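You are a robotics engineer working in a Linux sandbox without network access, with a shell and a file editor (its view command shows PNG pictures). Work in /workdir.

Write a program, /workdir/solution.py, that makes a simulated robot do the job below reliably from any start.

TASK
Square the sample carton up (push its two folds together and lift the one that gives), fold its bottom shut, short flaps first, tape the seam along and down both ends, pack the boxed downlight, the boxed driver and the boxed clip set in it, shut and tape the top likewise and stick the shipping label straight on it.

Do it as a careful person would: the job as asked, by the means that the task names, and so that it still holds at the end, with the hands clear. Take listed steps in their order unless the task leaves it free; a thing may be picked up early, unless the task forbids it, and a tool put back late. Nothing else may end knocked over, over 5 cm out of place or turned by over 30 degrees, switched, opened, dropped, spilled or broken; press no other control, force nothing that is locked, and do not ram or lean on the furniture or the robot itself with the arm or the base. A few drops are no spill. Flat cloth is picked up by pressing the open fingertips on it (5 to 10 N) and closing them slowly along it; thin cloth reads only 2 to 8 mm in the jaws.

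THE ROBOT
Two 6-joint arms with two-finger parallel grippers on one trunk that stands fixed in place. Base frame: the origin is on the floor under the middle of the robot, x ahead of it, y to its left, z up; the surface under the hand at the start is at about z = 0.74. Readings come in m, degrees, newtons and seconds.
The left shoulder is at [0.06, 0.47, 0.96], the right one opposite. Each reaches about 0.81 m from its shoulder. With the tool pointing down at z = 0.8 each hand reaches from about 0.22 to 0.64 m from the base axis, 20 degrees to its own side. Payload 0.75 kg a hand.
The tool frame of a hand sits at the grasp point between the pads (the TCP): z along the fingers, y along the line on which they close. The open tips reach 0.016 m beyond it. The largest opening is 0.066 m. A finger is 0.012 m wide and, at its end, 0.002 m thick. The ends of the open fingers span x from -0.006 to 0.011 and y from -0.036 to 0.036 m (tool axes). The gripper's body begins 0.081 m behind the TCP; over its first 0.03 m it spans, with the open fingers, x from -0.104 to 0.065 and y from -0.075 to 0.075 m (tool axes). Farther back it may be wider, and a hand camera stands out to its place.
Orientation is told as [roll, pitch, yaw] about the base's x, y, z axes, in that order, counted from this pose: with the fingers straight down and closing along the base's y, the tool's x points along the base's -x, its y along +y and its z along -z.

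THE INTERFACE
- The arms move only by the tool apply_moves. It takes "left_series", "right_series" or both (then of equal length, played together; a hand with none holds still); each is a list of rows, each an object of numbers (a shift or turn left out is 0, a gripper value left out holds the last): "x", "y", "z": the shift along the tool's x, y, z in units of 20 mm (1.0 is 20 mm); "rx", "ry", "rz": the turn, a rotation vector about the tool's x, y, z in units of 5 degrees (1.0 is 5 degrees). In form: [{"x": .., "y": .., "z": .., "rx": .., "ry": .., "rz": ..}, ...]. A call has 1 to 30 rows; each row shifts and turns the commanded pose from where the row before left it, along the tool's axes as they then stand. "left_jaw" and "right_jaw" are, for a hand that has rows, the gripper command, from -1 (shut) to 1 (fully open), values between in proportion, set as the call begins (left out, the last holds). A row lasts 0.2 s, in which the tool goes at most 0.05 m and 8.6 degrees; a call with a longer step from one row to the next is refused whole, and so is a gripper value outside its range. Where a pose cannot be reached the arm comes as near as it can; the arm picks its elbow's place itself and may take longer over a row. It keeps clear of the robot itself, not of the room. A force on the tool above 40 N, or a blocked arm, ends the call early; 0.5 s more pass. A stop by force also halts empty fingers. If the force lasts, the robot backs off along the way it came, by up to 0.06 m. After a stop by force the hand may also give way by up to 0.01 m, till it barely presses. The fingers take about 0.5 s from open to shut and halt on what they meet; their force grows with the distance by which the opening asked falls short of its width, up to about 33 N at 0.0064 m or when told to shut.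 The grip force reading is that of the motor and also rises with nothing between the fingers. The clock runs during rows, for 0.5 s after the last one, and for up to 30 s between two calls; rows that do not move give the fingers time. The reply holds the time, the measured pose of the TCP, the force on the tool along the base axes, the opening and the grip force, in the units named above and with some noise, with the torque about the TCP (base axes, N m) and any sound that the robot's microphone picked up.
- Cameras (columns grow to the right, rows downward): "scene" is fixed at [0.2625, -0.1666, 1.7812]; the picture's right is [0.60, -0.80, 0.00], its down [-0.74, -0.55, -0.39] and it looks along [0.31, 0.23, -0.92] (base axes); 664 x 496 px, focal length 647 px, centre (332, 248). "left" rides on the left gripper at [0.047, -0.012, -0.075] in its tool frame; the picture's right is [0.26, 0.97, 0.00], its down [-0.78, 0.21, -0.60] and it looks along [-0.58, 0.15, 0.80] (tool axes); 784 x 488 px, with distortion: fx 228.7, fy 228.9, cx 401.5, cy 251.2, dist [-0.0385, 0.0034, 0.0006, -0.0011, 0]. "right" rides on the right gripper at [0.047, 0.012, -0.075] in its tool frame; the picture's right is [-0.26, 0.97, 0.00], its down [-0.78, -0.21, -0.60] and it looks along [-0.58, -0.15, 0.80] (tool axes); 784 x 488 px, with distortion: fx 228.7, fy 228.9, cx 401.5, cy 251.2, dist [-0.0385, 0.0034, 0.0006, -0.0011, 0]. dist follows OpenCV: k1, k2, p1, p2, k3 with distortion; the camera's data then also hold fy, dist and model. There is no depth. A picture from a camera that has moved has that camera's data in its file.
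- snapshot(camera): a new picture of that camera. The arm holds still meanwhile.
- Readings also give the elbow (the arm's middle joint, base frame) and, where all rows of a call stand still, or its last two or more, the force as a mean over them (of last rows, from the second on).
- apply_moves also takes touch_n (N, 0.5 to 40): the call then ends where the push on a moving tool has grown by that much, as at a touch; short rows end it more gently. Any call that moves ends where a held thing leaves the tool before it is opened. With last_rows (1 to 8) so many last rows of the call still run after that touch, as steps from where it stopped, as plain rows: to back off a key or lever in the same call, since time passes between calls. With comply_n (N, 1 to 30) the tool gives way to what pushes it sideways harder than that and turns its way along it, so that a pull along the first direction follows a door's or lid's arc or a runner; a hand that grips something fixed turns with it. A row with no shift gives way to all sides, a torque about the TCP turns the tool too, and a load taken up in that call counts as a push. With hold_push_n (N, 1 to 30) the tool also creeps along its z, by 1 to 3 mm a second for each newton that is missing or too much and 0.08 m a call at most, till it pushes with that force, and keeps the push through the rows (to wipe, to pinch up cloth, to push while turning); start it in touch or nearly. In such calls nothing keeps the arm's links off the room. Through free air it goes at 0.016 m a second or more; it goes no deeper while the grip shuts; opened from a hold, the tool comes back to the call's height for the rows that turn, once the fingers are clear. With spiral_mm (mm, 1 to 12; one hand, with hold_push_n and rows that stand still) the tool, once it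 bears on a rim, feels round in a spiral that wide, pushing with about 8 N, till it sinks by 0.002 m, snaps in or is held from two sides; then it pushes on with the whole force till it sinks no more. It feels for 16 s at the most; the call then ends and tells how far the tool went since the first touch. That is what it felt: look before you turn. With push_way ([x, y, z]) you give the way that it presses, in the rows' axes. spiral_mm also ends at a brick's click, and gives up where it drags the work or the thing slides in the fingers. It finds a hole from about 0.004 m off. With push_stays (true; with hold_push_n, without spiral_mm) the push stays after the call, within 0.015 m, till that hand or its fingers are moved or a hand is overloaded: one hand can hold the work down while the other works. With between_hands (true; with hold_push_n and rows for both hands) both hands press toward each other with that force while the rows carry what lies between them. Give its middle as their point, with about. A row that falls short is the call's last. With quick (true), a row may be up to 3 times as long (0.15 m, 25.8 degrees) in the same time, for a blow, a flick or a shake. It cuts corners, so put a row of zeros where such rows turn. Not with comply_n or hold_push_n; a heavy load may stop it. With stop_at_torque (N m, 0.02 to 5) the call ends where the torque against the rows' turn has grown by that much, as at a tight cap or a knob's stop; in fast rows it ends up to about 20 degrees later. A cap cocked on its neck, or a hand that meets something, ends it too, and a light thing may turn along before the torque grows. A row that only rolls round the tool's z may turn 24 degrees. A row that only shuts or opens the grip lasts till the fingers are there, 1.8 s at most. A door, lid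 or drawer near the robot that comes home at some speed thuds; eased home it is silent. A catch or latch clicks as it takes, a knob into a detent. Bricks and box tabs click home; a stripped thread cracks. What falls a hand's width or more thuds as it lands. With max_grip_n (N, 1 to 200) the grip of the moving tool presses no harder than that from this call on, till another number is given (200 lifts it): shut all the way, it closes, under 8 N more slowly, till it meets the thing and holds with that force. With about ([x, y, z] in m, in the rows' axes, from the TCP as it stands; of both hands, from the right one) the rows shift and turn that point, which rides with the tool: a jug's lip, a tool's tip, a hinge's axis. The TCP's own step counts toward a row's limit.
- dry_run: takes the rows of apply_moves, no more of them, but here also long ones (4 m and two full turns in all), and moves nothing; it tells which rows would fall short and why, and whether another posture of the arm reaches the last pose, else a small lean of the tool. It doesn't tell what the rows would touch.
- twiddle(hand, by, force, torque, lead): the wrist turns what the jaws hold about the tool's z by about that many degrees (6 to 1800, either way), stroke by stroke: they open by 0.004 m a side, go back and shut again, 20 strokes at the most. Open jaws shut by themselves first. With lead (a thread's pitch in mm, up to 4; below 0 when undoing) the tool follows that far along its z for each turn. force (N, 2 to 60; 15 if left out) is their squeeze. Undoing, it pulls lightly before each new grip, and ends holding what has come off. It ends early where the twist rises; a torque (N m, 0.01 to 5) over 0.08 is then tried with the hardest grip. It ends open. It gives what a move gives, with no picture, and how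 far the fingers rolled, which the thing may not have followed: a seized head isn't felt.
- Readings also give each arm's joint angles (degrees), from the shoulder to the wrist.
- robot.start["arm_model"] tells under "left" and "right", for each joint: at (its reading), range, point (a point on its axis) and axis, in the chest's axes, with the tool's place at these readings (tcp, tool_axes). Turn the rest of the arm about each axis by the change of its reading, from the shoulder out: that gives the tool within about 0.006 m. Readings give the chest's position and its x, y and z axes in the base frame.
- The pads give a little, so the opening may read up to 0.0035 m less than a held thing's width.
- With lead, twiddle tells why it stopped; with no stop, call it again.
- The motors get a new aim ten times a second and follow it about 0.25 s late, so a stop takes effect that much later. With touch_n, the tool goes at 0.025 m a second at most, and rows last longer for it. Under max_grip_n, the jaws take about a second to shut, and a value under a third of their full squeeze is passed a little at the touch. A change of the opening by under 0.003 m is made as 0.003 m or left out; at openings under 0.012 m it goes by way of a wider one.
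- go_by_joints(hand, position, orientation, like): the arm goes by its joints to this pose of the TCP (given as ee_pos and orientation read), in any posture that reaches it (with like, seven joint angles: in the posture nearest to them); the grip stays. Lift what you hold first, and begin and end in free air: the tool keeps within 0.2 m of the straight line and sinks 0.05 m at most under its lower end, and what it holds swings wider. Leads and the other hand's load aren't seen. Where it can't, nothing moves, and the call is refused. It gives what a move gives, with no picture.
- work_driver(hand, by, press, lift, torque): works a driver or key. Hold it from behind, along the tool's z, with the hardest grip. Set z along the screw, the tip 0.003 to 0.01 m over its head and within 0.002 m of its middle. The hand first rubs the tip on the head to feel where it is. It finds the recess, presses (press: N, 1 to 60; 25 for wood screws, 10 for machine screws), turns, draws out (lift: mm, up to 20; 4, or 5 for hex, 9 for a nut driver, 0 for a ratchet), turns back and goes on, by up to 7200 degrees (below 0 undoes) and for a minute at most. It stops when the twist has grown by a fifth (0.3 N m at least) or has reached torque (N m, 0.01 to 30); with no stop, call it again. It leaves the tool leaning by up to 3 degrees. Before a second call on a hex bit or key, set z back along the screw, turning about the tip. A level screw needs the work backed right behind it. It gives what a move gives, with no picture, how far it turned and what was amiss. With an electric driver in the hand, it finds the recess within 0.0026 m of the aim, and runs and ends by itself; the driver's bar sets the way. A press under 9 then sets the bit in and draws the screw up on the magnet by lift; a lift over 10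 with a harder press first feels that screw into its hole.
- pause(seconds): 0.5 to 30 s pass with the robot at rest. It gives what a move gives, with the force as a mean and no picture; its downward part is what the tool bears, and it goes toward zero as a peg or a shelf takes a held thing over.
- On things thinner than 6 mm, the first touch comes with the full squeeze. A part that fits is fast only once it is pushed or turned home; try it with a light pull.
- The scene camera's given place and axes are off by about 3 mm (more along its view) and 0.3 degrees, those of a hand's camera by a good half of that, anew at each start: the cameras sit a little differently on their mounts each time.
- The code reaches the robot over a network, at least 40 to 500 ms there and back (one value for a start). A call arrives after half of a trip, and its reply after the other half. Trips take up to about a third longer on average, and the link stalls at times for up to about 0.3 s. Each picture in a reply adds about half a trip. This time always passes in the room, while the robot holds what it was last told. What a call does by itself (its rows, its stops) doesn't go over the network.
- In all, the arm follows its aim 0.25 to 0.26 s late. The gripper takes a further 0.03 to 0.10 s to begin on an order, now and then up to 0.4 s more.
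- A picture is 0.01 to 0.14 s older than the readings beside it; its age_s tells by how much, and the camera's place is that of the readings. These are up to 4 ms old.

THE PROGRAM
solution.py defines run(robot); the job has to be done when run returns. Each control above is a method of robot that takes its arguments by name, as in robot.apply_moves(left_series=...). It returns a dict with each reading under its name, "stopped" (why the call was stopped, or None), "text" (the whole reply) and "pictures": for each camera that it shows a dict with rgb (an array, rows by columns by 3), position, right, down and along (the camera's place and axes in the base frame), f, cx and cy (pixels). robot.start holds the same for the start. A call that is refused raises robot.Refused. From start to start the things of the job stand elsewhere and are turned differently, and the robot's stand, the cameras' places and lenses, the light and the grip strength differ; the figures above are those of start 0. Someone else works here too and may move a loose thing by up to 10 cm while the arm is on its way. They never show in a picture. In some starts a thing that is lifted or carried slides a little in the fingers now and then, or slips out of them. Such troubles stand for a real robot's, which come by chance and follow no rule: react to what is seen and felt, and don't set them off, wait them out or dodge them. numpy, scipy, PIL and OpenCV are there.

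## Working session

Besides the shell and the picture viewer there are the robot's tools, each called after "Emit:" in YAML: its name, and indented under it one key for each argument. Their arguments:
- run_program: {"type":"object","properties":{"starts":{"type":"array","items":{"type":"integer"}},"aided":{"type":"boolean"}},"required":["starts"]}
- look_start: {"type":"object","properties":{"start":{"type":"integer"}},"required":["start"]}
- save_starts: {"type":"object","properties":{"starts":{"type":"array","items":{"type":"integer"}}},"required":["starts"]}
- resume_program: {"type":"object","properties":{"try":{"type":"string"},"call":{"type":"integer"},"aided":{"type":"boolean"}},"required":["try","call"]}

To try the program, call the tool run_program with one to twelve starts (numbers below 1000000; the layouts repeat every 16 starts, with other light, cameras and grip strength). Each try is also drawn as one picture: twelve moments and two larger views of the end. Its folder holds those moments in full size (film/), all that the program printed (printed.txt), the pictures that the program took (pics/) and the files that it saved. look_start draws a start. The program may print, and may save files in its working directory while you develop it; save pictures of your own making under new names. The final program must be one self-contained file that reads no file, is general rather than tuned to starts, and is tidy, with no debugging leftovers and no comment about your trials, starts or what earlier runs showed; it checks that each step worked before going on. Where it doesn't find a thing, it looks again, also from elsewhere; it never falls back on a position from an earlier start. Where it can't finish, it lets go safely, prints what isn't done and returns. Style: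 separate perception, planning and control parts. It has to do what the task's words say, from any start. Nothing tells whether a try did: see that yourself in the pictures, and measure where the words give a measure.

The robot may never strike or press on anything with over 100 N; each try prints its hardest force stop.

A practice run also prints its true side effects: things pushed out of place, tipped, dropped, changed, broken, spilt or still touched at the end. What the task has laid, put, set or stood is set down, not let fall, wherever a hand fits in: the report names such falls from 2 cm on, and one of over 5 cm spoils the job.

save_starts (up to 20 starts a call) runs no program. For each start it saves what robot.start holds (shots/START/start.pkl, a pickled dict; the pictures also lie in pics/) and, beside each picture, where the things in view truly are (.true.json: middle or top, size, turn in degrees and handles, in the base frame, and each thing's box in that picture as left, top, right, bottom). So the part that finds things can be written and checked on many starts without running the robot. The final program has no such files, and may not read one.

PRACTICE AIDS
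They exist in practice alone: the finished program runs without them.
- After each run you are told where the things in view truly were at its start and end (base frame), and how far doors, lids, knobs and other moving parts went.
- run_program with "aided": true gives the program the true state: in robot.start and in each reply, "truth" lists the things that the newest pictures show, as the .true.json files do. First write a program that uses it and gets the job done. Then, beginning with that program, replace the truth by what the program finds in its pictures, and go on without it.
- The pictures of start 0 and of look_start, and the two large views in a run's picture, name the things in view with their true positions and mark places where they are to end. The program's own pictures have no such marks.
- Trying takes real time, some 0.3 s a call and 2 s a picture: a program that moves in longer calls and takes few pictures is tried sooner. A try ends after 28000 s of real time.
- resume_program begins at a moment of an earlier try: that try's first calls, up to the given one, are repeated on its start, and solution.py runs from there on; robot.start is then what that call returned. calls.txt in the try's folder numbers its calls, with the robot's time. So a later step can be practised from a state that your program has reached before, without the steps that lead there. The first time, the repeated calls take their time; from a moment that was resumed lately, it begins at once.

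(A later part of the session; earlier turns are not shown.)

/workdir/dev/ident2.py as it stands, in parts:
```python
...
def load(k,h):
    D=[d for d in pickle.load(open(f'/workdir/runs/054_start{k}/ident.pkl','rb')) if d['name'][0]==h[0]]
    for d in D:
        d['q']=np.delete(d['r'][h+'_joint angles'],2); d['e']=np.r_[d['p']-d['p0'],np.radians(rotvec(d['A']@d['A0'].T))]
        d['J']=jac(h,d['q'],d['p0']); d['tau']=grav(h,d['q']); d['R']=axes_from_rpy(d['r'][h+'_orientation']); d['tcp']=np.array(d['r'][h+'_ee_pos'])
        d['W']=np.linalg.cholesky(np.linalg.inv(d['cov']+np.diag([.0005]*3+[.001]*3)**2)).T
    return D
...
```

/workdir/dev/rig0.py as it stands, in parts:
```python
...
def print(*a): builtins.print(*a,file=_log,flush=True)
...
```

```bash
cd /workdir; cat dev/ident.py; cat dev/ident2.py; cat dev/ident3.py; cat dev/cmodel.py
```

```text
import sys; sys.path.insert(0,'/workdir/dev')
from fitcore import *
import cmodel,pickle,json,glob
from PIL import Image
def carton(o,R,th,ang,FL=0.085,e=0.0):
    out=[]
    for w,(c,a,n,l) in cmodel.walls(th).items():
        out.append((o+R@c,R@np.column_stack([X,a,n]),[0.0505,l/2+e,0.00175]))
        for s,k in ((1,'t'),(-1,'b')):
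            f=math.radians(ang.get(w[0]+k,0)); d=X*s*math.cos(f)+n*math.sin(f)
            out.append((o+R@(c+X*s*cmodel.HH[w]+FL/2*d),R@np.column_stack([d,a,np.cross(d,a)]),[FL/2,l/2-0.0015,0.00175]))
    return Solids(out)
def camera_fit(v,S,reaches=(40,25,12,6,4,4)):
    layer=v.card(); p0,A0=v.position.copy(),v.axes.copy()
    for reach in reaches:
        E=find_edges(v,layer,S,reach)
        if len(E[0])<20: return None
        P=S.points(E[0],E[1]); sig=0.4 if reach<7 else reach/8
        def res(x):
            d=np.r_[(v.position+x[:3]-p0)/0.015,rotvec(Rotation.from_rotvec(x[3:]).as_matrix()@v.axes@A0.T)/5]
            return np.r_[((v.project(P,x)-E[3])*E[2]).sum(1)/sig,d*(1 if reach<7 else 2)]
        s=least_squares(res,np.zeros(6),loss='cauchy',x_scale=0.01); v.move(s.x)
    r=s.fun[:-6]*sig
    return E,np.median(np.abs(r)),np.linalg.inv(s.jac.T@s.jac),(np.abs(r)<1).sum(),r
if __name__=='__main__':
    np.set_printoptions(suppress=True,linewidth=200,precision=1)
    for k in sys.argv[1:]:
        run='/workdir/runs/054_start'+k; st=pickle.load(open(run+'/start.pkl','rb')); ang={}; o,R,_=cmodel.cpose(st['truth'],ang)
        S=carton(o,R,2,{}); out=[]; ims=[]
        for f in sorted(glob.glob(run+'/[lr]??.pkl')):
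            pic,r,tr=pickle.load(open(f,'rb')); v=View(pic); a,b=v.a,v.b; m=(v.light>80)&(np.abs(a-.16)<.08)&(np.abs(b-.19)<.08)
            v=View(pic,(0.05+np.median(a[m])-0.16,0.14+np.median(b[m])-0.19)); p0,A0=v.position.copy(),v.axes.copy()
            F=camera_fit(v,S)
            if F is None: continue
            out.append(dict(name=f[-7:-4],r=r,p0=p0,A0=A0,p=v.position,A=v.axes,cov=F[2],med=F[1],n=F[3],tot=F[0][4]))
            if len(ims)<6: ims.append(draw(v,S,F[0])[:350])
        pickle.dump(out,open(run+'/ident.pkl','wb'))
        print(k,len(out),'med',np.median([d['med'] for d in out]),[d['n'] for d in out],np.array([np.sqrt(np.diag(d['cov']))*[1e3,1e3,1e3,573,573,573] for d in out]).max(1))
        Image.fromarray(np.vstack([np.hstack(ims[i:i+2]) for i in (0,2,4)])).save('/workdir/pics/m.png')
import sys; sys.path.insert(0,'/workdir/dev')
from base import *
import pickle
from scipy.optimize import least_squares
np.set_printoptions(suppress=True,linewidth=200,precision=1)
def jac(h,q,pt):
    s=SIDE[h]; a0=turn(Z,-s*q[0]); b=a0@turn(Y,q[1]+q[2]); c=b@turn(Z,-s*q[3]); p,R,el,wr=fk(h,q)
    ax=[-s*Z,a0@Y,a0@Y,-s*b@Z,c@Y,-s*R[:,2]]; og=[shoulder(h),shoulder(h),el,wr,wr,wr]
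    return np.array([np.r_[np.cross(a,pt-o),a] for a,o in zip(ax,og)]).T
def grav(h,q):
    p,R,el,wr=fk(h,q); tau=np.zeros(6)
    for pt,m,n in (((el+shoulder(h))/2,0.8,2),((el+wr)/2,0.75,3),(p-R[:,2]*0.12-R[:,0]*0.005,0.8,6)):
        tau[:n]+=(jac(h,q,pt)[2]*(-9.81*m))[:n]
    return tau
def load(k,h):
    D=[d for d in pickle.load(open(f'/workdir/runs/054_start{k}/ident.pkl','rb')) if d['name'][0]==h[0]]
    for d in D:
        d['q']=np.delete(d['r'][h+'_joint angles'],2); d['e']=np.r_[d['p']-d['p0'],np.radians(rotvec(d['A']@d['A0'].T))]
        d['J']=jac(h,d['q'],d['p0']); d['tau']=grav(h,d['q']); d['R']=axes_from_rpy(d['r'][h+'_orientation']); d['tcp']=np.array(d['r'][h+'_ee_pos'])
        d['W']=np.linalg.cholesky(np.linalg.inv(d['cov']+np.diag([.0005]*3+[.001]*3)**2)).T
    return D
def lin(D,feat,prior=None):
    A=np.vstack([d['W']@feat(d) for d in D]); b=np.concatenate([d['W']@d['e'] for d in D]); n=A.shape[1]
    s=least_squares(lambda x:np.r_[A@x-b,x/0.2],np.zeros(n),loss='soft_l1')
    res=np.array([d['e']-feat(d)@s.x for d in D]); ok=np.array([np.sqrt(np.diag(d['cov']))[:3].max()<0.004 for d in D])
    tcp=np.array([r[:3]+np.cross(r[3:],d['tcp']-d['p0']) for r,d in zip(res,D)])
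    return s.x,np.sqrt((tcp[ok]**2).sum(1).mean())*1000,np.degrees(np.sqrt((res[ok,3:]**2).sum(1).mean())),res
def mount(d): return np.block([[d['R'],np.zeros((3,3))],[np.zeros((3,3)),d['R']]])
if __name__=='__main__':
  for k in (3,11,12):
    for h in SIDE:
        D=load(k,h)
        print(k,h,'raw %.1f mm %.1f deg'%lin(D,lambda d:np.zeros((6,1)))[1:3],end=' | ')
        x,a,b,_=lin(D,lambda d:d['J']); print('joints',np.degrees(x),'%.1f %.2f'%(a,b),end=' | ')
        x,a,b,_=lin(D,lambda d:np.hstack([d['J'],(d['J']*d['tau'])[:,1:5]])); print('+sag',np.degrees(x),'%.1f %.2f'%(a,b))
        x,a,b,_=lin(D,lambda d:np.hstack([d['J'],(d['J']*d['tau'])[:,1:5],mount(d)[:,:5]*0.01])); print('      +mount',np.degrees(x[:10]),x[10:13]*10,'%.1f %.2f'%(a,b))
import sys; sys.path.insert(0,'/workdir/dev')
from ident import *
from ident2 import jac,grav
np.set_printoptions(suppress=True,linewidth=200,precision=2)
def data(k):
    run='/workdir/runs/054_start%s'%k; st=pickle.load(open(run+'/start.pkl','rb')); ang={}; o,R,_=cmodel.cpose(st['truth'],ang); S=carton(o,R,2,{}); out=[]
    for d in pickle.load(open(run+'/ident.pkl','rb')):
        pic,r,tr=pickle.load(open(run+'/'+d['name']+'.pkl','rb')); v=View(pic); a,b=v.a,v.b; m=(v.light>80)&(np.abs(a-.16)<.08)&(np.abs(b-.19)<.08)
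        v=View(pic,(0.05+np.median(a[m])-0.16,0.14+np.median(b[m])-0.19)); v.position,v.axes=d['p'],d['A']
        E=find_edges(v,v.card(),S,6); v.position,v.axes=d['p0'],d['A0']; v.rgb=v.a=v.b=v.light=None
        h='left' if d['name'][0]=='l' else 'right'; q=np.delete(r[h+'_joint angles'],2)
        out.append(dict(h=h,v=v,E=E,q=q,J=jac(h,q,d['p0']),tau=grav(h,q),R=axes_from_rpy(r[h+'_orientation']),name=d['name'],tcp=np.array(r[h+'_ee_pos'])))
    return o,R,out
def exact(d,dq):
    p,R=fk(d['h'],d['q'])[:2]; p2,R2=fk(d['h'],d['q']+np.degrees(dq))[:2]; M=R2@R.T
    return np.r_[p2+M@(d['v'].position-p)-d['v'].position,Rotation.from_matrix(M).as_rotvec()]
def solve(o,R,D,model,n,sd):
    def res(x):
        S=carton(o+x[:3]*1e-3,turn(Z,x[3]+1e-9)@R,2,{},0.085+x[4]*1e-3,x[5]*1e-3); r=[]
        for d in D:
            E=d['E']; r.append((((d['v'].project(S.points(E[0],E[1]),model(d,x[7:]))-E[3])*E[2]).sum(1)+x[6])/0.4)
        return np.concatenate(r+[x/np.r_[3,3,1,.5,3,3,1,sd]])
    s=least_squares(res,np.zeros(7+n),loss='soft_l1',max_nfev=25); r=s.fun[:-7-n]*0.4
    return s.x,np.median(np.abs(r)),np.percentile(np.abs(r),90),r
def mnt(d,x): return np.r_[d['R']@x[:3]*1e-3,d['R']@np.radians(x[3:6])]
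if __name__=='__main__':
  for k in (3,11,12):
    o,R,A=data(k); pickle.dump((o,R,A),open('/tmp/d%d.pkl'%k,'wb'))
    for h in SIDE:
        D=[d for d in A if d['h']==h]
        x,a,b,_=solve(o,R,D,lambda d,x:exact(d,np.radians(x[:6]))+mnt(d,x[6:]),12,[4]*6+[2]*3+[.2]*3); print(k,h,'%.2f %.2f'%(a,b),x[:7],x[7:13],x[13:16])
from base import *
L,W,T=0.24,0.17,0.0035
FL=0.086
HH={'front':0.0505,'back':0.0505,'left':0.047,'right':0.047}
def walls(th):
    """wall -> (centre, along, inward normal, length); frame: origin front wall centre, x to top, y left, z inward"""
    d=np.array([0,-math.cos(math.radians(th)),math.sin(math.radians(th))]); n=np.cross(X,d)
    A=np.array([0,L/2,T/2]); B=np.array([0,-L/2,T/2])
    return {'front':(np.zeros(3),Y,Z,L),'back':((A+B)/2+W*d+Z*T/2,Y,-Z,L),
            'left':(A+W/2*d-n*T/2,d,n,W),'right':(B+W/2*d+n*T/2,d,-n,W)}
def centres(th,ang):
    out={}
    for w,(c,a,n,l) in walls(th).items():
        out['sample carton'+('' if w=='front' else ' %s wall'%w)]=c
        for e,s in (('top',1),('bottom',-1)):
            f=math.radians(ang.get(w[0]+e[0],0))
            out['sample carton %s %s flap'%(w,e)]=c+X*s*HH[w]+FL/2*(X*s*math.cos(f)+n*math.sin(f))
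    return out
def cpose(truth,ang):
    """updates ang; returns (origin, axes, rms)"""
    for t in truth:
        n=t['name'].split()
        if 'carton' in n and 'now' in t:
            if n[-1]=='wall': ang['th']=180-t['now'] if n[2]=='back' else t['now']
            else: ang[n[2][0]+n[3][0]]=t['now']
    m=centres(ang.get('th',2),ang); P=[];Q=[];U=[];V=[]
    for t in truth:
        if t['name'] in m:
            P.append(m[t['name']]); Q.append(t['centre'])
    if len(P)<3: return None
    P=np.array(P);Q=np.array(Q)
    R=Rotation.align_vectors(Q-Q.mean(0),P-P.mean(0))[0].as_matrix(); o=Q.mean(0)-R@P.mean(0)
    return o,R,np.sqrt(((P@R.T+o-Q)**2).sum(1).mean())
```

```bash
cd /workdir; cat dev/rig0.py; for f in 026 033; do echo "#### $f"; cat dev/exp/$f.py; done
```

```text
from base import *
from PIL import Image
from cmodel import cpose
sind=lambda a:math.sin(math.radians(a)); cosd=lambda a:math.cos(math.radians(a))
import builtins
_log=open('log.txt','a')
def print(*a): builtins.print(*a,file=_log,flush=True)
class Ears:
    def __init__(s,robot): s._r=robot; s.start=robot.start
    def __getattr__(s,n):
        f=getattr(s._r,n)
        def call(**k):
            r=f(**k)
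            if r.get('heard'): print('HEARD',r['heard'],r['time_s'])
            return r
        return call
class Rig:
    def __init__(s, robot):
        s.robot=Ears(robot); s.r=robot.start; s.truth=robot.start.get('truth')
        s.cmd={h:s.pose(h) for h in SIDE}; s.ang={}; s.known={}; s.cp=None
        import os,pickle
        if s.r['time_s']>0:
            me=np.array([float(v) for v in s.key().split('_')]); f='none'
            import glob
            for c in sorted(glob.glob('/workdir/dev/state/*.pkl'),key=os.path.getmtime):
                d=np.abs(np.array([float(v) for v in os.path.basename(c)[:-4].split('_')])-me)
                if d[0]<1.0 and d[1:].max()<0.0035: f=c
            if os.path.exists(f): s.cmd,s.ang,s.known,s.cp,s.mem=pickle.load(open(f,'rb'))
            else: print('NO SAVED CMD')
        s.merge()
    mem={}
    def key(s): return '%.1f_%s'%(s.r['time_s'],'_'.join('%.3f'%v for v in list(s.r['left_ee_pos'])+list(s.r['right_ee_pos'])))
    def mark(s,tag):
        import pickle
        s.r=s.robot.apply_moves(left_series=[{}])
        pickle.dump((s.cmd,s.ang,s.known,s.cp,s.mem),open('/workdir/dev/state/%s.pkl'%s.key(),'wb')); print('MARK',tag,s.r['time_s'])
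    def merge(s):
        if s.truth:
            s.known.update({t['name']:t for t in s.truth}); s.cp=cpose(s.truth,s.ang) or s.cp
    def mid(s):
        o,R,_=s.cp; th=s.ang.get('th',2); return o+R@np.array([0,-0.085*cosd(th),0.00175+0.085*sind(th)])
    def pose(s,h): return np.array(s.r[h+'_ee_pos']), axes_from_rpy(s.r[h+'_orientation'])
    def q(s,h): return np.delete(s.r[h+'_joint angles'],2)
    def say(s,tag='',hands=SIDE,q=False):
        for h in hands:
            p,R=s.pose(h); c,Rc=s.cmd[h]
            print(f"{tag} t={s.r['time_s']} {h[0]} p={(p*1000).round().astype(int)} err={((p-c)*1000).round().astype(int)} rot={rotvec(R@Rc.T).round().astype(int)} F={s.r[h+'_wrist_force']} op={s.r[h+'_opening']}"+(f' q={s.q(h).round().astype(int)}' if q else ''), [ (k,v) for k,v in s.r.items() if 'sound' in k or 'heard' in k or 'short' in k] or '')
    def joints(s,h,p,R,like=None):
        k={} if like is None else {'like':[float(v) for v in np.insert(like,2,0)]}
        s.r=s.robot.go_by_joints(hand=h,position=[float(v) for v in p],orientation=[float(v) for v in rpy_from_axes(R)],**k)
        s.cmd[h]=(np.array(p,float),R)
    def rows(s,h,poses):
        p,R=s.cmd[h]; out=[]
        for p2,R2 in poses:
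            d=R.T@(p2-p)/0.02; w=rotvec(R.T@R2)/5
            out.append(dict(zip(('x','y','z','rx','ry','rz'),map(float,(*d,*w)))))
            p,R=p2,R2
        s.cmd[h]=(p,R); return out
    def path(s,step=0.03,deg=7,jaw={},opt={},**ways):
        """ways: hand -> list of (p,R) of equal length"""
        n=len(next(iter(ways.values()))); dense={h:[] for h in ways}; last={h:s.cmd[h] for h in ways}
        for i in range(n):
            tgt={h:(np.array(w[i][0],float) if w[i][0] is not None else last[h][0], w[i][1] if w[i][1] is not None else last[h][1]) for h,w in ways.items()}
            k=max(max(math.ceil(np.linalg.norm(tgt[h][0]-last[h][0])/step),math.ceil(np.linalg.norm(rotvec(tgt[h][1]@last[h][1].T))/deg),1) for h in ways)
            for h in ways:
                p,R=last[h]; w=Rotation.from_matrix(tgt[h][1]@R.T).as_rotvec()
                dense[h]+=[(p+(tgt[h][0]-p)*j/k,Rotation.from_rotvec(w*j/k).as_matrix()@R) for j in range(1,k+1)]
            last=tgt
        N=len(next(iter(dense.values())))
        for h in ways: s.follow(h,dense[h])
        for a in range(0,N,30):
            before=dict(s.cmd)
            k={h+'_series':s.rows(h,dense[h][a:a+30]) for h in ways}
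            k.update({h+'_jaw':v for h,v in jaw.items()})
            s.r=s.robot.apply_moves(**k,**opt)
            if s.r['stopped']:
                if 'as much as was asked' not in s.r['stopped']: print('STOPPED',s.r['stopped'])
                for h in ways:
                    pts=[before[h]]+dense[h][a:a+30]; m=s.pose(h)[0]; best=None
                    for (p,R),(p2,R2) in zip(pts,pts[1:]):
                        d=p2-p; t=np.clip((m-p)@d/max(d@d,1e-12),0,1); e=np.linalg.norm(p+t*d-m)
                        if best is None or e<best[0]: best=(e,p+t*d,R2 if t>.5 else R)
                    s.cmd[h]=s.pose(h) if 'now the measured' in s.r['stopped'] else best[1:]
                return False
        return True
    def go(s,h,p=None,R=None,jaw=None,step=0.03,deg=7,**opt):
        return s.path(step=step,deg=deg,jaw={} if jaw is None else {h:jaw},opt=opt,**{h:[(p,R)]})
    def grip(s,h,jaw,n=3,**opt):
        s.r=s.robot.apply_moves(**{h+'_series':[{}]*n,h+'_jaw':jaw},**opt)
    def snap(s,cam,name=None):
        r=s.robot.snapshot(camera=cam); s.truth=r.get('truth'); s.merge(); pic=r['pictures'][cam]
        if name:
            Image.fromarray(np.asarray(pic['rgb']).astype('uint8')).save(name+'.png')
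            import pickle; pickle.dump((pic,{k:v for k,v in s.r.items() if k!='pictures'},s.truth),open(name+'.pkl','wb'))
        return pic
    def show_truth(s,key='carton'):
        for t in s.truth or []:
            if key in t['name']: print('   T',t['name'].replace('sample carton ',''),t.get('centre',t.get('top')),{k:t[k] for k in ('now','yaw','tilt','axis') if k in t})
    def check(s,h,p,R):
        sols=[q for q in ik(h,np.array(p,float),R) if margin(q)>1]
        if not sols: print('UNREACHABLE',h,np.round(p,3),[q.round(0) for q in ik(h,np.array(p,float),R)])
        return bool(sols)
    def T(s,name=None,cam='scene',keys=None):
        s.snap(cam,name); o,R,e=s.cp
        print('  T',name or '',' '.join('%s=%.0f'%kv for kv in sorted(s.ang.items()) if abs(kv[1])>1.5),'mid',(1000*s.mid()).round().astype(int),'top',R[:,0].round(2),'len',R[:,1].round(2),'e%.1f'%(e*1000),[(t['name'][:12],t.get('centre'),t.get('yaw'),t.get('tilt')) for t in s.truth if keys and any(k in t['name'] for k in keys)] or '')
    def thing(s,name): return s.known.get(name)
    def carton0(s):
        o,R,_=s.cp; ey=unit([R[0,1],R[1,1],0]); return np.array([o[0],o[1],0.74]),np.cross(ey,Z),ey
    def touch(s,h,d,dist=0.04,n=8):
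        p,R=s.cmd[h]; s.go(h,p+np.array(d)*dist,touch_n=n,step=0.004); return s.pose(h)

    def follow(s,h,poses):
        q=s.q(h)
        for i,(p,R) in enumerate(poses):
            sols=ik(h,p,R)
            if not sols: raise SystemExit(print('OUT OF REACH',h,i,len(poses),p.round(3)))
            q2=min(sols,key=lambda v:np.abs(wrap(v-q)).sum()); q2=q+wrap(q2-q)
            if margin(q2)<1: raise SystemExit(print('LIMIT',h,i,len(poses),p.round(3),q2.round(0)))
            if np.abs(q2-q).max()>35: print('FAST JOINT',h,i,q.round(0),q2.round(0))
            q=q2
        return q
def safe(main):
    def run(robot):
        try: main(robot)
        except SystemExit: print('EXIT')
    return run
def upframe(g):
    """frame of a standing carton: x along the seam (toward +y side), z up"""
    l=g.cp[1][:,1]; l=unit([l[0],l[1],0]); l=l if l[1]>0 else -l
    return g.mid(),np.column_stack([l,np.cross(Z,l),Z])
def lean(az,t,yaw=0): return turn([-sind(az),cosd(az),0],t)@turn(Z,yaw)@DOWN_AXES if t else turn(Z,yaw)@DOWN_AXES

ROLLER=np.array([0.1425,-0.0515,0]); NOSE=np.array([0.147,-0.058,-0.029]); RG=DOWN_AXES@turn(Z,180); PG=np.array([-0.050,-0.017,-0.008])
def true_roller(g):
    t=g.thing('red tape gun'); c=np.array(t['centre']); h=np.array(t['handles'][0]); G=g.pose('right')[1]@RG.T
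    a=G@np.array([-0.094,-0.017,0]); w=np.cross(unit(a),unit(h-c)); G=Rotation.from_rotvec(w).as_matrix()@G
    return c+G@ROLLER
def read_roller(g):
    p,R=g.pose('right'); return p+R@RG.T@(ROLLER-PG)
#### 026
import sys; sys.path.insert(0,'/workdir/dev')
from rig0 import *
def run(robot):
    g=Rig(robot); D=DOWN_AXES
    tip=np.array([0,0,0.015]); face=np.array([0,0.0064,0.003])
    o,ex,ey=g.carton0(); F=np.column_stack([ex,ey,Z])
    def P(y,z,t,x=0,tip=tip,Q=D): R=F@turn(X,t)@Q; return (o+ex*x+ey*y+Z*z-R@tip,R)
    tz=lambda h,tip=tip:((g.pose(h)[0]+g.pose(h)[1]@tip-o)@F)
    def rep(n): g.T(n); print('     ',(1000*tz('left')).round(),(1000*tz('right',face)).round(),g.r['left_wrist_force'],g.r['right_wrist_force'],'base',(1000*(g.carton0()[0]-o)@F).round())
    tl,tr=-29,8
    g.path(jaw={'left':-1,'right':-1},left=[P(0.132,0.15,tl),P(0.132,0.025,tl)],right=[P(-0.31,0.15,tr),P(-0.312,0.025,tr)])
    g.touch('left',-Z); zl=tz('left')[2]
    g.touch('right',-Z); zr=tz('right')[2]
    g.path(step=0.004,left=[P(0.132,zl+0.006,tl),P(0.116,zl+0.003,tl),P(0.114,zl-0.002,tl)],right=[P(-0.312,zr+0.008,tr)]*3)
    g.path(step=0.004,left=[P(0.112,zl-0.002,tl,-0.005)]*2,right=[P(-0.305,zr+0.005,tr),P(-0.284,zr+0.005,tr)])
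    g.path(step=0.004,left=[P(0.108,zl-0.002,tl,-0.008),P(0.098,zl-0.002,tl,-0.012)],right=[P(-0.28,0.04,tr),P(-0.264,0.04,tr)]); rep('b')
    def C(a,h,d,t): return P(-0.12-0.17*cosd(a)-0.0035*sind(a)-0.002-h*math.tan(math.radians(20-t))+d, 0.0035+0.17*sind(a)+0.0035-h,t)
    g.path(step=0.006,left=[P(0.105,zl-0.002,tl,-0.008),P(0.112,zl-0.002,tl,-0.005)],right=[C(20,0.002,0.028,8),C(30,0.003,0.02,6)])
    g.path(step=0.006,left=[P(0.116,zl-0.002,-34,-0.003),P(0.118,zl-0.002,-38),P(0.118,zl-0.002,-42),P(0.118,zl-0.002,-45),P(0.118,zl-0.002,-45)],right=[C(40,0.006,0.016,4),C(50,0.009,0.014,2),C(60,0.011,0.012,0),C(70,0.013,0.012,0),C(80,0.014,0.012,0)]); rep('d')
    g.mark('held')
    o,ex,ey=g.carton0(); F=np.column_stack([ex,ey,Z])
    def K(a,t,dz=0,s=0): return P(s-0.12-0.17*cosd(a)-0.0035*sind(a),0.0035+0.17*sind(a)+0.002+dz,t,tip=face)
    print('cmd face',(g.cmd['right'][0]+g.cmd['right'][1]@face-o)@F)
    s=-0.09
    g.path(step=0.008,left=[P(0.122,0.008,-45),P(0.118+s,0.008,-45)],right=[K(86,0,0.001),K(90,0,0.001,s)]); rep('shift')
    g.path(step=0.004,deg=4,right=[K(92,-25,-0.001,s)]); rep('roll')
    g.path(step=0.002,right=[K(92,-25,-0.005,s)]); rep('press')
    g.path(step=0.02,left=[P(0.2+s,0.03,-45),P(0.30+s,0.28,-30)]); rep('free'); g.mark('one')
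    if g.ang['th']<70: return
    o,ex,ey=g.carton0(); F=np.column_stack([ex,ey,Z])
    for a,t,dz in ((105,-25,-0.004),(120,-25,-0.003),(135,-20,-0.002),(150,-10,0.0),(165,0,0.003)):
        g.path(step=0.006,right=[K(a-7,t,dz),K(a,t,dz)]); rep('a%d'%a)
    g.r=robot.pause(seconds=30); rep('hold'); g.mark('over')
    for a,t,dz in ((150,-10,0.0),(135,-20,0),(120,-20,0),(105,-20,0),(90,-20,0)):
        g.path(step=0.008,right=[K(a+7,t,dz),K(a,t,dz)]); rep('b%d'%a)
    g.path(step=0.01,right=[K(80,-10,0.01),K(60,0,0.08)]); rep('rel'); g.mark('square')
#### 033
import sys; sys.path.insert(0,'/workdir/dev')
from rig0 import *
@safe
def run(robot):
    g=Rig(robot); D=DOWN_AXES; tip=np.array([0,0,0.015])
    g.T('a'); m=g.mid(); o,ex,ey=g.carton0(); F=np.column_stack([ex,ey,Z])
    tz=lambda h:((g.pose(h)[0]+g.pose(h)[1]@tip-m)@F)
    def rep(n):
        g.T(n); print('     ',(1000*tz('left')).round(),(1000*tz('right')).round(),g.r['left_wrist_force'],g.r['right_wrist_force'],g.q('left').round(),g.q('right').round())
        if abs(g.ang['th']-90)>25: raise SystemExit
    def Lp(c,F,y,a=0,z=0,w=0.02): R=F@turn(Y,a-90)@turn(X,-90)@turn(Z,-90)@D; return (c+F@[0,y,z]+F@turn(Y,a)@Z*w-R@tip,R)
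    def Rp(c,F,y,a=0,z=0,w=0.02): R=F@turn(Y,30+a/2)@turn(X,90)@turn(Z,90)@D; return (c+F@[0,-y,z]+F@turn(Y,a)@Z*w-R@tip,R)
    m=m+F@[0,0.008,0]; s=0.09; r=0.108
    g.path(step=0.01,left=[Lp(m,F,0.135,z=0.003)],right=[Rp(m,F,0.14,z=-0.005)])
    g.path(step=0.005,left=[Lp(m,F,s,z=0.003)],right=[Rp(m,F,r,z=-0.005)]); rep('sq')
    g.path(step=0.008,left=[Lp(m,F,s,z=0.11)],right=[Rp(m,F,r,z=0.10)]); rep('up')
    m2=np.array([0.42,0.0,0.74+0.137]); F2=np.eye(3); s=r=0.098
    g.path(step=0.01,deg=3,left=[Lp(m2,F2,s,z=0.06)],right=[Rp(m2,F2,r,z=0.055)])
    m=m2;F=F2; rep('mv')
    A=range(10,91,10)
    g.path(deg=5,left=[Lp(m,F,s,a,0.06) for a in A],right=[Rp(m,F,r,a,0.055) for a in A]); rep('rot')
    g.path(step=0.004,left=[Lp(m,F,s,90,0.0)],right=[Rp(m,F,r,90,-0.002)]); rep('down')
    g.path(step=0.006,left=[Lp(m,F,0.18,90,0.0)],right=[Rp(m,F,0.18,90,-0.002)]); rep('rel')
    g.path(jaw={'left':-1},left=[Lp(m,F,0.23,90,0.2)],right=[Rp(m,F,0.23,90,0.2)])
    g.joints('left',np.array([0.36,0.30,1.1]),D,like=ik('left',np.array([0.36,0.30,1.1]),D)[0]); g.joints('right',np.array([0.36,-0.28,1.1]),D); rep('end'); g.mark('stand')
```

```bash
cd /workdir; for f in 044 045 039 048 052 053; do echo "#### $f"; cat dev/exp/$f.py; done; echo '### sol'; cat solution.py
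```

```text
#### 044
import sys; sys.path.insert(0,'/workdir/dev')
from rig0 import *
@safe
def run(robot):
    g=Rig(robot); D=DOWN_AXES; tip=np.array([0,0,0.015])
    g.joints('left',np.array([0.36,0.25,1.1]),D,like=[40,0,90,0,90,40]); g.joints('right',np.array([0.36,-0.25,1.1]),D,like=[40,0,90,0,90,40])
    g.T('a'); m,F=upframe(g)
    tz=lambda h:((g.pose(h)[0]+g.pose(h)[1]@tip-m)@F)
    def rep(n):
        g.T(n); print('     ',(1000*tz('left')).round(),(1000*tz('right')).round(),g.r['left_wrist_force'],g.r['right_wrist_force'])
    def S(s,f,r=0.05,gap=0.004):
        t=55-55*min(max(f,0),130)/130; R=F@turn(X,-20)@turn(Y,s*t)@turn(Z,-90)@D
        return (m+F@[s*(0.12-r*sind(f)+gap*cosd(f)),-0.035,0.047+r*cosd(f)+gap*sind(f)]-R@tip,R)
    def both(fs,step=0.01,**k): g.path(step=step,jaw={'left':-1,'right':-1},left=[S(1,f,**k) for f in fs],right=[S(-1,f,**k) for f in fs])
    both([0],0.03,gap=0.04)
    both(range(0,131,10)); rep('f130')
    both([140]); rep('f140'); both([150]); rep('f150'); both([160]); rep('f160'); g.mark('f160')
    g.r=robot.pause(seconds=30); g.r=robot.pause(seconds=30); rep('hold')
    both(range(150,69,-10)); both([70],0.02,gap=0.08); rep('rel'); g.mark('rel')
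#### 045
import sys; sys.path.insert(0,'/workdir/dev')
from rig0 import *
@safe
def run(robot):
    g=Rig(robot); D=DOWN_AXES; tip=np.array([0,0,0.015])
    g.T('a'); m,F=upframe(g)
    tz=lambda h:((g.pose(h)[0]+g.pose(h)[1]@tip-m)@F)
    def rep(n):
        g.T(n); print('     ',(1000*tz('left')).round(),(1000*tz('right')).round(),g.r['left_wrist_force'],g.r['right_wrist_force'])
    g.go('left',np.array([0.33,0.25,1.1]),D)
    def Pn(m,F,z): return (m+F@[-0.03,0.0868,z],F@turn(Y,-20)@D)
    g.path(jaw={'right':0.2},right=[Pn(m,F,0.18),Pn(m,F,0.112)]); g.grip('right',-1,4); rep('pinch')
    m2=np.array([0.39,-0.04,m[2]]); a0=math.degrees(math.atan2(F[1,0],F[0,0]))
    g.path(step=0.01,deg=3,right=[Pn(m+(m2-m)*s,turn(Z,a0+(145-a0)*s),0.114) for s in np.linspace(0,1,7)])
    g.grip('right',0.2,4); g.go('right',g.cmd['right'][0]+Z*0.07); rep('yawed'); g.mark('yawed')
    m,F=upframe(g)
    RL=F@turn(Y,35)@turn(Z,180)@D; RR=lean(250,35,0)
    def Lg(s,f,r=0.06,gap=0.004,up=0):
        R=RL if s<0 else RR
        return (m+F@[-s*0.005,s*(0.085-r*sind(f)+gap*cosd(f)),0.0505+r*cosd(f)+gap*sind(f)+up]-R@tip,R)
    def both(fs,step=0.008,**k): g.path(step=step,jaw={'left':-1,'right':-1},left=[Lg(-1,f,**k) for f in fs],right=[Lg(1,f,**k) for f in fs])
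    both([0],0.03,gap=0.03,r=0.12); both([0],0.02,gap=0.025)
    both(range(0,41,10)); rep('l40'); both(range(50,91,10)); rep('l90'); both([90],up=-0.004); rep('flat'); g.mark('flat')
    m,F=upframe(g); z=g.cmd['left'][0][2]
    p=m+F@[0.06,-0.025,0.05]-RL@tip; g.go('left',p,step=0.008); rep('slid')
    g.go('left',p+F@[0,0.025,0],step=0.008,jaw=1); rep('open')
    g.go('right',g.cmd['right'][0]+np.array([0,-0.05,0.08])); rep('held'); g.mark('held')
#### 039
import sys; sys.path.insert(0,'/workdir/dev')
from rig0 import *
@safe
def run(robot):
    g=Rig(robot); D=DOWN_AXES; tip=np.array([0,0,0.015])
    g.T('a'); m,F=upframe(g)
    tz=lambda h:((g.pose(h)[0]+g.pose(h)[1]@tip-m)@F)
    def rep(n):
        g.T(n); print('     ',(1000*tz('left')).round(),(1000*tz('right')).round(),g.r['left_wrist_force'],g.r['right_wrist_force'],g.r['right_opening'])
    def H(z): R=F@turn(X,-10-max(z-0.04,0)*150)@turn(Z,-90)@D; return (m+F@[0,-0.008,0.047+z]-R@tip,R)
    def Pn(f,back=0,t=50):
        Q=F@turn(X,-f); R=Q@turn(Y,t)@turn(Z,180)@D
        return (m+F@[0,-0.085,0.0505]+Q@[0.095,-0.002,0.066]-R[:,2]*back,R)
    g.path(jaw={'left':0.2},left=[Pn(0,0.08)]); g.path(step=0.008,left=[Pn(0)]); g.grip('left',-1,4); rep('pinch')
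    g.path(deg=4,left=[Pn(f) for f in (10,20,30,40)]); rep('f40')
    g.path(step=0.01,right=[H(0.04),H(0.12)]); g.go('right',g.cmd['right'][0]+np.array([-0.05,-0.15,0.0])); rep('out'); g.mark('pinch40')
    g.path(deg=4,left=[Pn(f) for f in (50,60,70)]); rep('f70')
    g.grip('left',0,4); g.path(deg=4,left=[Pn(f) for f in (60,50,40,30)]); rep('b30'); g.path(step=0.01,left=[Pn(30,0.07)]); rep('rel'); g.mark('one long')
#### 048
import sys; sys.path.insert(0,'/workdir/dev')
from rig0 import *
ROLLER=np.array([0.1425,-0.0515,0]); NOSE=np.array([0.147,-0.058,-0.029])
@safe
def run(robot):
    g=Rig(robot); D=DOWN_AXES; tip=np.array([0,0,0.015])
    g.T('a'); m,F=upframe(g)
    c=np.array([0.428,-0.428,0.769]); G0=turn(Z,-16)
    Rg=D@turn(Z,180); pg=np.array([-0.050,-0.017,-0.008])
    def rel(tag):
        g.T(tag); t=g.thing('red tape gun'); p,R=g.pose('right'); G=R@Rg.T
        print('    centre off',((np.array(t['centre'])-(p-G@pg))@G*1000).round(),'handle off',((np.array(t['handles'][0])-(p+G@(np.array([-0.094,-0.017,0])-pg)))@G*1000).round(),t.get('yaw'),t.get('tilt'),'roller',(1000*(p+G@(ROLLER-pg)-m)@F).round(),g.r['right_wrist_force'],g.r['right_ft_torque'],[x for x in g.truth if 'tape' in x['name'] and 'gun' not in x['name']])
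    g.joints('right',c+G0@pg+Z*0.13,G0@turn(X,14)@Rg,like=[7,0,130,-165,-45,15]); g.grip('right',1,1)
    g.go('right',c+G0@pg,G0@turn(X,7)@Rg,step=0.015)
    g.grip('right',-1,5)
    n=c+G0@NOSE
    def up(s):
        G=turn(Z,-20*s)@G0@turn(Y,35*s)@turn(X,7+58*s); return n+G@(pg-NOSE)+Z*0.008*min(1,s*4),G@Rg
    g.path(deg=5,right=[up(s) for s in np.linspace(0.1,1,10)]); rel('rolled')
    def gun(x,z,phi,y=0):
        G=F@turn(Z,180)@turn(Y,phi)@np.column_stack([X,Z,-Y]); return m+F@[x,y,0.054+z]+G@(pg-ROLLER),G@Rg
    g.path(right=[(g.cmd['right'][0]+np.array([-0.02,0.04,0.05]),None),gun(-0.22,-0.04,105),gun(-0.16,-0.045,105)]); rel('near'); g.mark('gun ready')
    for x in (-0.142,-0.136,-0.130,-0.124): g.go('right',*gun(x,-0.045,105),step=0.004); rel('x%d'%(-x*1000))
    for z in (-0.025,-0.005): g.go('right',*gun(-0.126,z,105),step=0.004); rel('z%d'%(-z*1000))
    g.path(step=0.004,right=[gun(-0.122,0.006,100),gun(-0.112,0.008,95)]); rel('edge')
    g.path(step=0.006,right=[gun(-0.06,0.008,90)]); rel('top'); g.mark('top')
#### 052
import sys; sys.path.insert(0,'/workdir/dev')
from rig0 import *
@safe
def run(robot):
    g=Rig(robot); D=DOWN_AXES; tip=np.array([0,0,0.015])
    g.T('a'); m,F=upframe(g); m=m+Z*0.054
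    def rel(tag):
        g.snap('scene',tag); r=(true_roller(g)-m)@F
        print(tag,'true',(1000*r).round(),'read',(1000*(read_roller(g)-m)@F).round(),'bias',(bias*1000).round(),g.r['right_wrist_force'],g.r['right_ft_torque'],g.r['right_opening'],'mid',(1000*g.mid()).round(),g.ang['fb'],g.ang['bb']); return r
    def gun(P,phi):
        G=F@turn(Z,180)@turn(Y,phi)@np.column_stack([X,Z,-Y]); return m+F@P+G@(PG-ROLLER),G@RG
    bias=np.array([0,0,0.05])
    def to(tag,x,z,phi,servo=(1,1,1),off=(0,0,0),step=0.006):
        P=np.array([x,0,z]); g.go('right',*gun(P+bias+off,phi),step=step); r=rel(tag); bias[:]+=0.7*(P-r)*servo
    to('n1',-0.165,-0.05,100); to('n2',-0.160,-0.05,100)
    W=0.1345
    to('w0',-W,-0.05,100,(0,1,1),(0.015,0,0)); to('w1',-W,-0.03,100,(0,1,1),(0.015,0,0)); to('w2',-W,-0.01,98,(0,1,1),(0.015,0,0))
    to('w3',-W,0.010,95,(0,1,0),(0.015,0,0))
    to('t0',-0.10,0.010,90,(0,1,0),(0.005,0,-0.015)); to('t1',-0.06,0.010,85,(1,1,0),(0,0,-0.03)); to('t2',-0.03,0.010,80,(1,1,0),(0,0,-0.03))
    g.go('left',g.cmd['left'][0]+Z*0.04); R=lean(80,40,0)
    g.path(jaw={'left':-1},left=[(m+F@[0.03,-0.068,0.04]-R@tip,R),(m+F@[0.0,-0.068,0.01]-R@tip,R)]); g.go('left',m+F@[0.0,-0.068,-0.003]-R@tip,step=0.004); rel('side'); g.mem['bias']=bias.copy(); g.mark('side')
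    to('t3',0.02,0.010,75,(1,1,0),(0,0,-0.03)); to('t4',0.07,0.010,68,(1,1,0),(0,0,-0.03)); to('t5',0.11,0.010,62,(1,1,0),(0,0,-0.025))
    to('e0',W+0.003,0.0,58,(0,1,0),(0,0,-0.015)); to('e1',W,-0.02,55,(0,1,1),(-0.012,0,-0.015)); to('e2',W,-0.035,52,(0,1,1),(-0.015,0,-0.015)); to('e3',W,-0.055,50,(0,1,1),(-0.015,0,-0.015))
    to('o1',W+0.03,-0.05,50,(0,0,0)); to('o2',W+0.03,0.08,60,(0,0,0)); to('o3',-0.20,0.08,85,(0,0,0),step=0.03)
    g.go('left',g.cmd['left'][0]+Z*0.06); g.go('left',np.array([0.22,0.18,1.0]),tool_axes([0.45,-0.6,-0.6],x=-Z)); g.snap('left','far'); g.snap('scene','end'); g.mark('taped')
#### 053
import sys; sys.path.insert(0,'/workdir/dev')
from rig0 import *
@safe
def run(robot):
    g=Rig(robot); D=DOWN_AXES; tip=np.array([0,0,0.015])
    g.T('a'); m,F=upframe(g); m=m+Z*0.054
    def rel(tag):
        g.snap('scene',tag); r=(true_roller(g)-m)@F; t=g.thing('red tape gun'); a=(np.array(t['handles'][0])-t['centre'])@F
        print(tag,'true',(1000*r).round(),'phi %.0f'%(math.degrees(math.atan2(a[2],a[0]))+10.3),'read',(1000*(read_roller(g)-m)@F).round(),g.r['right_wrist_force'],g.r['right_ft_torque'],g.r['right_opening'],g.r['right_grip_force'],'mid',(1000*g.mid()).round()); return r
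    def gun(P,phi):
        G=F@turn(Z,180)@turn(Y,phi)@np.column_stack([X,Z,-Y]); return m+F@P+G@(PG-ROLLER),G@RG
    bias=np.array([-0.012,-0.003,0.058])
    def to(tag,x,z,phi,twist=0,servo=(1,1,1),off=(0,0,0),step=0.006):
        P=np.array([x,0,z]); p,R=gun(P+bias+off,phi); g.go('right',p,R@turn(Z,twist),step=step,deg=2); r=rel(tag); bias[:]+=0.6*(P-r)*servo
    to('n1',-0.165,-0.045,95); to('n2',-0.160,-0.045,95)
    W=0.1345
    for k,tw in enumerate((0,5,10,15,20,25,30)):
        to('w%d'%tw,-W,-0.045+0.012*(k%2),95,tw,(0,0,0),(0.012,0,0))
    for tw in (15,0): to('b%d'%tw,-W,-0.045,95,tw,(0,0,0),(0.012,0,0))
    to('off',-0.165,-0.045,95,0,(0,0,0)); g.snap('right','offR')
    G=turn(Z,-16)@turn(Y,25)@turn(X,75)
    g.go('right',np.array([0.53,-0.20,1.04]),G@RG); g.snap('right','v1'); g.say('v',['right'],q=True)
### sol
import sys; sys.path.insert(0,'/workdir/dev')
from rig0 import *
@safe
def run(robot):
    g=Rig(robot); D=DOWN_AXES; rng=np.random.default_rng(1)
    o,ex,ey=g.carton0(); c=o-ey*0.085
    import pickle; pickle.dump(robot.start,open('start.pkl','wb'))
    for h in ('left','right'):
        s=SIDE[h]; other='right' if h=='left' else 'left'
        g.joints(other,np.array([0.30,-s*0.50,1.12]),D,like=[5,-20,100,0,90,5])
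        poses=[]
        while len(poses)<30:
            p=np.array([rng.uniform(0.25,0.48),c[1]+s*rng.uniform(-0.05,0.36),rng.uniform(0.93,1.1)])
            z=unit(unit(c-p)+rng.normal(0,0.15,3)); R=tool_axes(z,x=-X)@turn(Z,rng.uniform(-180,180))
            if p[0]-0.2*z[0]>0.5 or p[0]-0.2*z[0]<0.2: continue
            qs=[q for q in ik(h,p,R) if margin(q)>8 and abs(q[4])>12]
            if qs: poses.append((p,R,qs[rng.integers(len(qs))]))
        for i,k in enumerate(list(range(30))+[3,7,11,15]):
            p,R,q=poses[k]
            try: g.joints(h,p,R,like=q)
            except robot.Refused as e: print(h,i,'refused',e); continue
            g.grip(h,-1 if i%2 else 1,3)
            g.snap(h,'%s%02d'%(h[0],i)); g.say('%d'%i,[h],q=True)
        g.joints(h,np.array([0.30,s*0.50,1.12]),D,like=[5,-20,100,0,90,5])
    g.snap('scene','scene')
```

View /workdir/pics/ortho16.png

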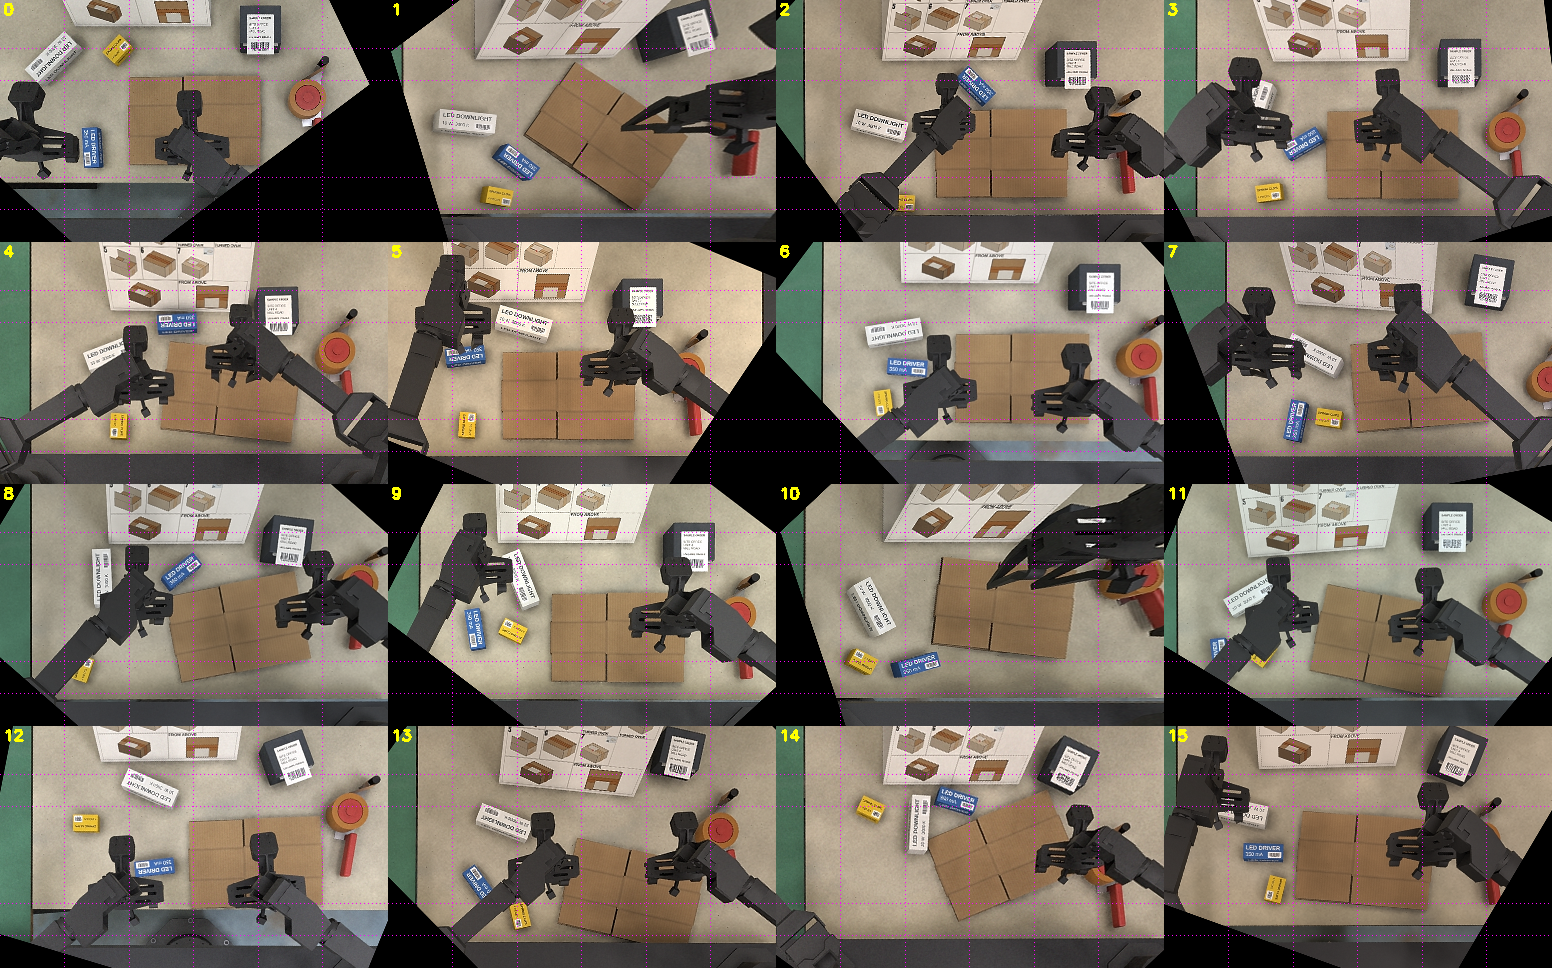

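```bash
cd /workdir; ls runs | tail -8; head -8 runs/053_start11/calls.txt; tail -3 runs/053_start11/calls.txt; ls runs/053_start11 | head -40 | tr '\n' ' '; python3 - <<'E'
import pickle
pic,r,tr=pickle.load(open('/workdir/runs/054_start11/l03.pkl','rb'))
print({k:v for k,v in r.items() if k not in('truth',)})
print({k:v for k,v in pic.items() if k!='rgb'}, pic['rgb'].dtype)
st=pickle.load(open('/workdir/runs/054_start11/start.pkl','rb'))
for t in st['truth']:
    if 'flap' not in t['name']: print(t)
E
grep -rh -i "short" runs/*/log.txt runs/*/printed.txt 2>/dev/null | cut -c1-400 | sort | uniq | head -5; for d in runs/054*; do ls -l --time-style=full-iso $d | awk '{print $7}' | sort | sed -n '2p;$p' | tr '\n' ' '; tail -1 $d/calls.txt; done
```

```text
049_start11
050_start11
051_start11
052_start11
053_start11
054_start11
054_start12
054_start3
1 3.4 s apply_moves
2 6.0 s apply_moves
3 8.9 s apply_moves
4 11.5 s apply_moves
5 13.7 s apply_moves
6 17.0 s apply_moves
7 17.1 s snapshot
8 19.9 s apply_moves
156 312.6 s snapshot
157 315.6 s apply_moves
158 315.7 s snapshot
a.pkl a.png b0.pkl b0.png b15.pkl b15.png calls.txt film film.png log.txt n1.pkl n1.png n2.pkl n2.png off.pkl off.png offR.pkl offR.png pics printed.txt solution.py v1.pkl v1.png w0.pkl w0.png w10.pkl w10.png w15.pkl w15.png w20.pkl w20.png w25.pkl w25.png w30.pkl w30.png w5.pkl w5.png {'stopped': None, 'text': "time_s: 20.8\nleft_ee_pos: [0.3077, 0.2196, 1.0089]\nleft_orientation: [26.1, -35.3, -120.4]\nleft_wrist_force: [1.7, -1.0, -0.7]\nleft_mean force: [1.82, -1.51, -0.31]\nleft_ft_torque: [-0.01, -0.04, 0.0]\nleft_opening: 0.0\nleft_grip_force: 16.1\nleft_joint angles: [27.4, -16.2, 0.0, 127.6, 45.4, 49.3, -109.3]\nleft_elbow: [0.0369, 0.4819, 1.2652]\nright_ee_pos: [0.3006, -0.4993, 1.1152]\nright_orientation: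 [0.0, 0.9, 0.1]\nright_wrist_force: [1.6, 0.2, 0.6]\nright_mean force: [1.57, 0.02, 0.77]\nright_ft_torque: [-0.03, -0.01, -0.05]\nright_opening: 0.0661\nright_grip_force: 0.0\nright_joint angles: [-6.9, -20.6, 0.0, 100.4, -0.1, 101.1, -7.1]\nright_elbow: [0.011, -0.4639, 1.262]\nleft joints allow a turn about the tool's z of: [60.0, -280.0]\nchest position: [0.0002, -0.0001, 0.9601]\nchest axes: [[1.0, 0.0, 0.0], [0.0, 1.0, 0.0], [0.0, 0.0, 1.0]]", 'time_s': 20.8, 'left_ee_pos': [0.3077, 0.2196, 1.0089], 'left_orientation': [26.1, -35.3, -120.4], 'left_wrist_force': [1.7, -1.0, -0.7], 'left_mean force': [1.82, -1.51, -0.31], 'left_ft_torque': [-0.01, -0.04, 0.0], 'left_opening': 0.0, 'left_grip_force': 16.1, 'left_joint angles': [27.4, -16.2, 0.0, 127.6, 45.4, 49.3, -109.3], 'left_elbow': [0.0369, 0.4819, 1.2652], 'right_ee_pos': [0.3006, -0.4993, 1.1152], 'right_orientation': [0.0, 0.9, 0.1], 'right_wrist_force': [1.6, 0.2, 0.6], 'right_mean force': [1.57, 0.02, 0.77], 'right_ft_torque': [-0.03, -0.01, -0.05], 'right_opening': 0.0661, 'right_grip_force': 0.0, 'right_joint angles': [-6.9, -20.6, 0.0, 100.4, -0.1, 101.1, -7.1], 'right_elbow': [0.011, -0.4639, 1.262], "left joints allow a turn about the tool's z of": [60.0, -280.0], 'chest position': [0.0002, -0.0001, 0.9601], 'chest axes': [[1.0, 0.0, 0.0], [0.0, 1.0, 0.0], [0.0, 0.0, 1.0]]}
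{'position': array([0.307 , 0.3067, 1.0316]), 'right': array([ 0.9785, -0.0479,  0.2003]), 'down': array([-0.2059, -0.1947,  0.959 ]), 'along': array([-0.0069, -0.9797, -0.2004]), 'f': 228.7, 'cx': 401.5, 'cy': 251.2, 'fy': 228.9, 'dist': array([-0.0385,  0.0034,  0.0006, -0.0011,  0.    ]), 'model': 'radial', 'age_s': 0.136} uint8
{'name': 'sample carton', 'centre': [0.378, 0.009, 0.742], 'size': [0.24, 0.101, 0.004], 'yaw': -102.0, 'tilt': 0, 'foot_top_z': [0.74, 0.743]}
{'name': 'boxed downlight', 'centre': [0.495, 0.324, 0.761], 'size': [0.165, 0.055, 0.042], 'yaw': -60.0, 'tilt': 0, 'foot_top_z': [0.74, 0.782]}
{'name': 'sample carton inside', 'top': [0.334, 0.018, 0.828], 'size': [0.228, 0.158], 'yaw': -102.0}
{'name': 'boxed driver', 'centre': [0.305, 0.422, 0.756], 'size': [0.12, 0.046, 0.032], 'yaw': 6.0, 'tilt': 0, 'foot_top_z': [0.74, 0.772]}
{'name': 'boxed clip set', 'centre': [0.321, 0.292, 0.755], 'size': [0.075, 0.05, 0.03], 'yaw': -37.0, 'tilt': 0, 'foot_top_z': [0.74, 0.77]}
{'name': 'shipping label', 'centre': [0.66, -0.255, 0.815], 'size': [0.076, 0.114, 0.0], 'yaw': -91.0, 'tilt': 0, 'foot_top_z': [0.814, 0.816]}
{'name': 'sample carton back wall', 'centre': [0.343, -0.158, 0.752], 'moves': 'turns', 'axis': [-0.98, 0.21, 0.0], 'pivot': [0.318, -0.275, 0.75], 'now': 178.0, 'shut_open': [90.0, 0.0]}
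{'name': 'sample carton left wall', 'centre': [0.385, 0.043, 0.749], 'moves': 'turns', 'axis': [-0.98, 0.21, 0.0], 'pivot': [0.367, -0.04, 0.75], 'now': 2.0, 'shut_open': [90.0, 0.0]}
{'name': 'leaflet', 'centre': [0.727, 0.136, 0.873], 'size': [0.42, 0.193, 0.265], 'yaw': -86.0, 'tilt': 0, 'foot_top_z': [0.74, 1.005]}
{'name': 'red tape gun', 'centre': [0.428, -0.428, 0.769], 'size': [0.307, 0.125, 0.058], 'yaw': -16.0, 'tilt': 0, 'foot_top_z': [0.74, 0.798], 'handles': [[0.334, -0.419, 0.769]]}
{'stopped': None, 'text': 'left hand would fall short: row 1 (row 1: the arm is stretched; short by 0.612 m and 0.0 degrees; no clear posture reaches the last pose from here)', 'left hand would fall short': 'row 1 (row 1: the arm is stretched; short by 0.612 m and 0.0 degrees; no clear posture reaches the last pose from here)', 'truth': [{'name': 'boxed downlight', 'centre': [0.659, 0.42, 0.761], 
00:00:00.000000000 03:36:23.676578945 209 342.2 s snapshot
00:00:00.000000000 03:36:15.800660208 209 377.3 s snapshot
00:00:00.000000000 03:36:07.899704839 209 379.5 s snapshot
```

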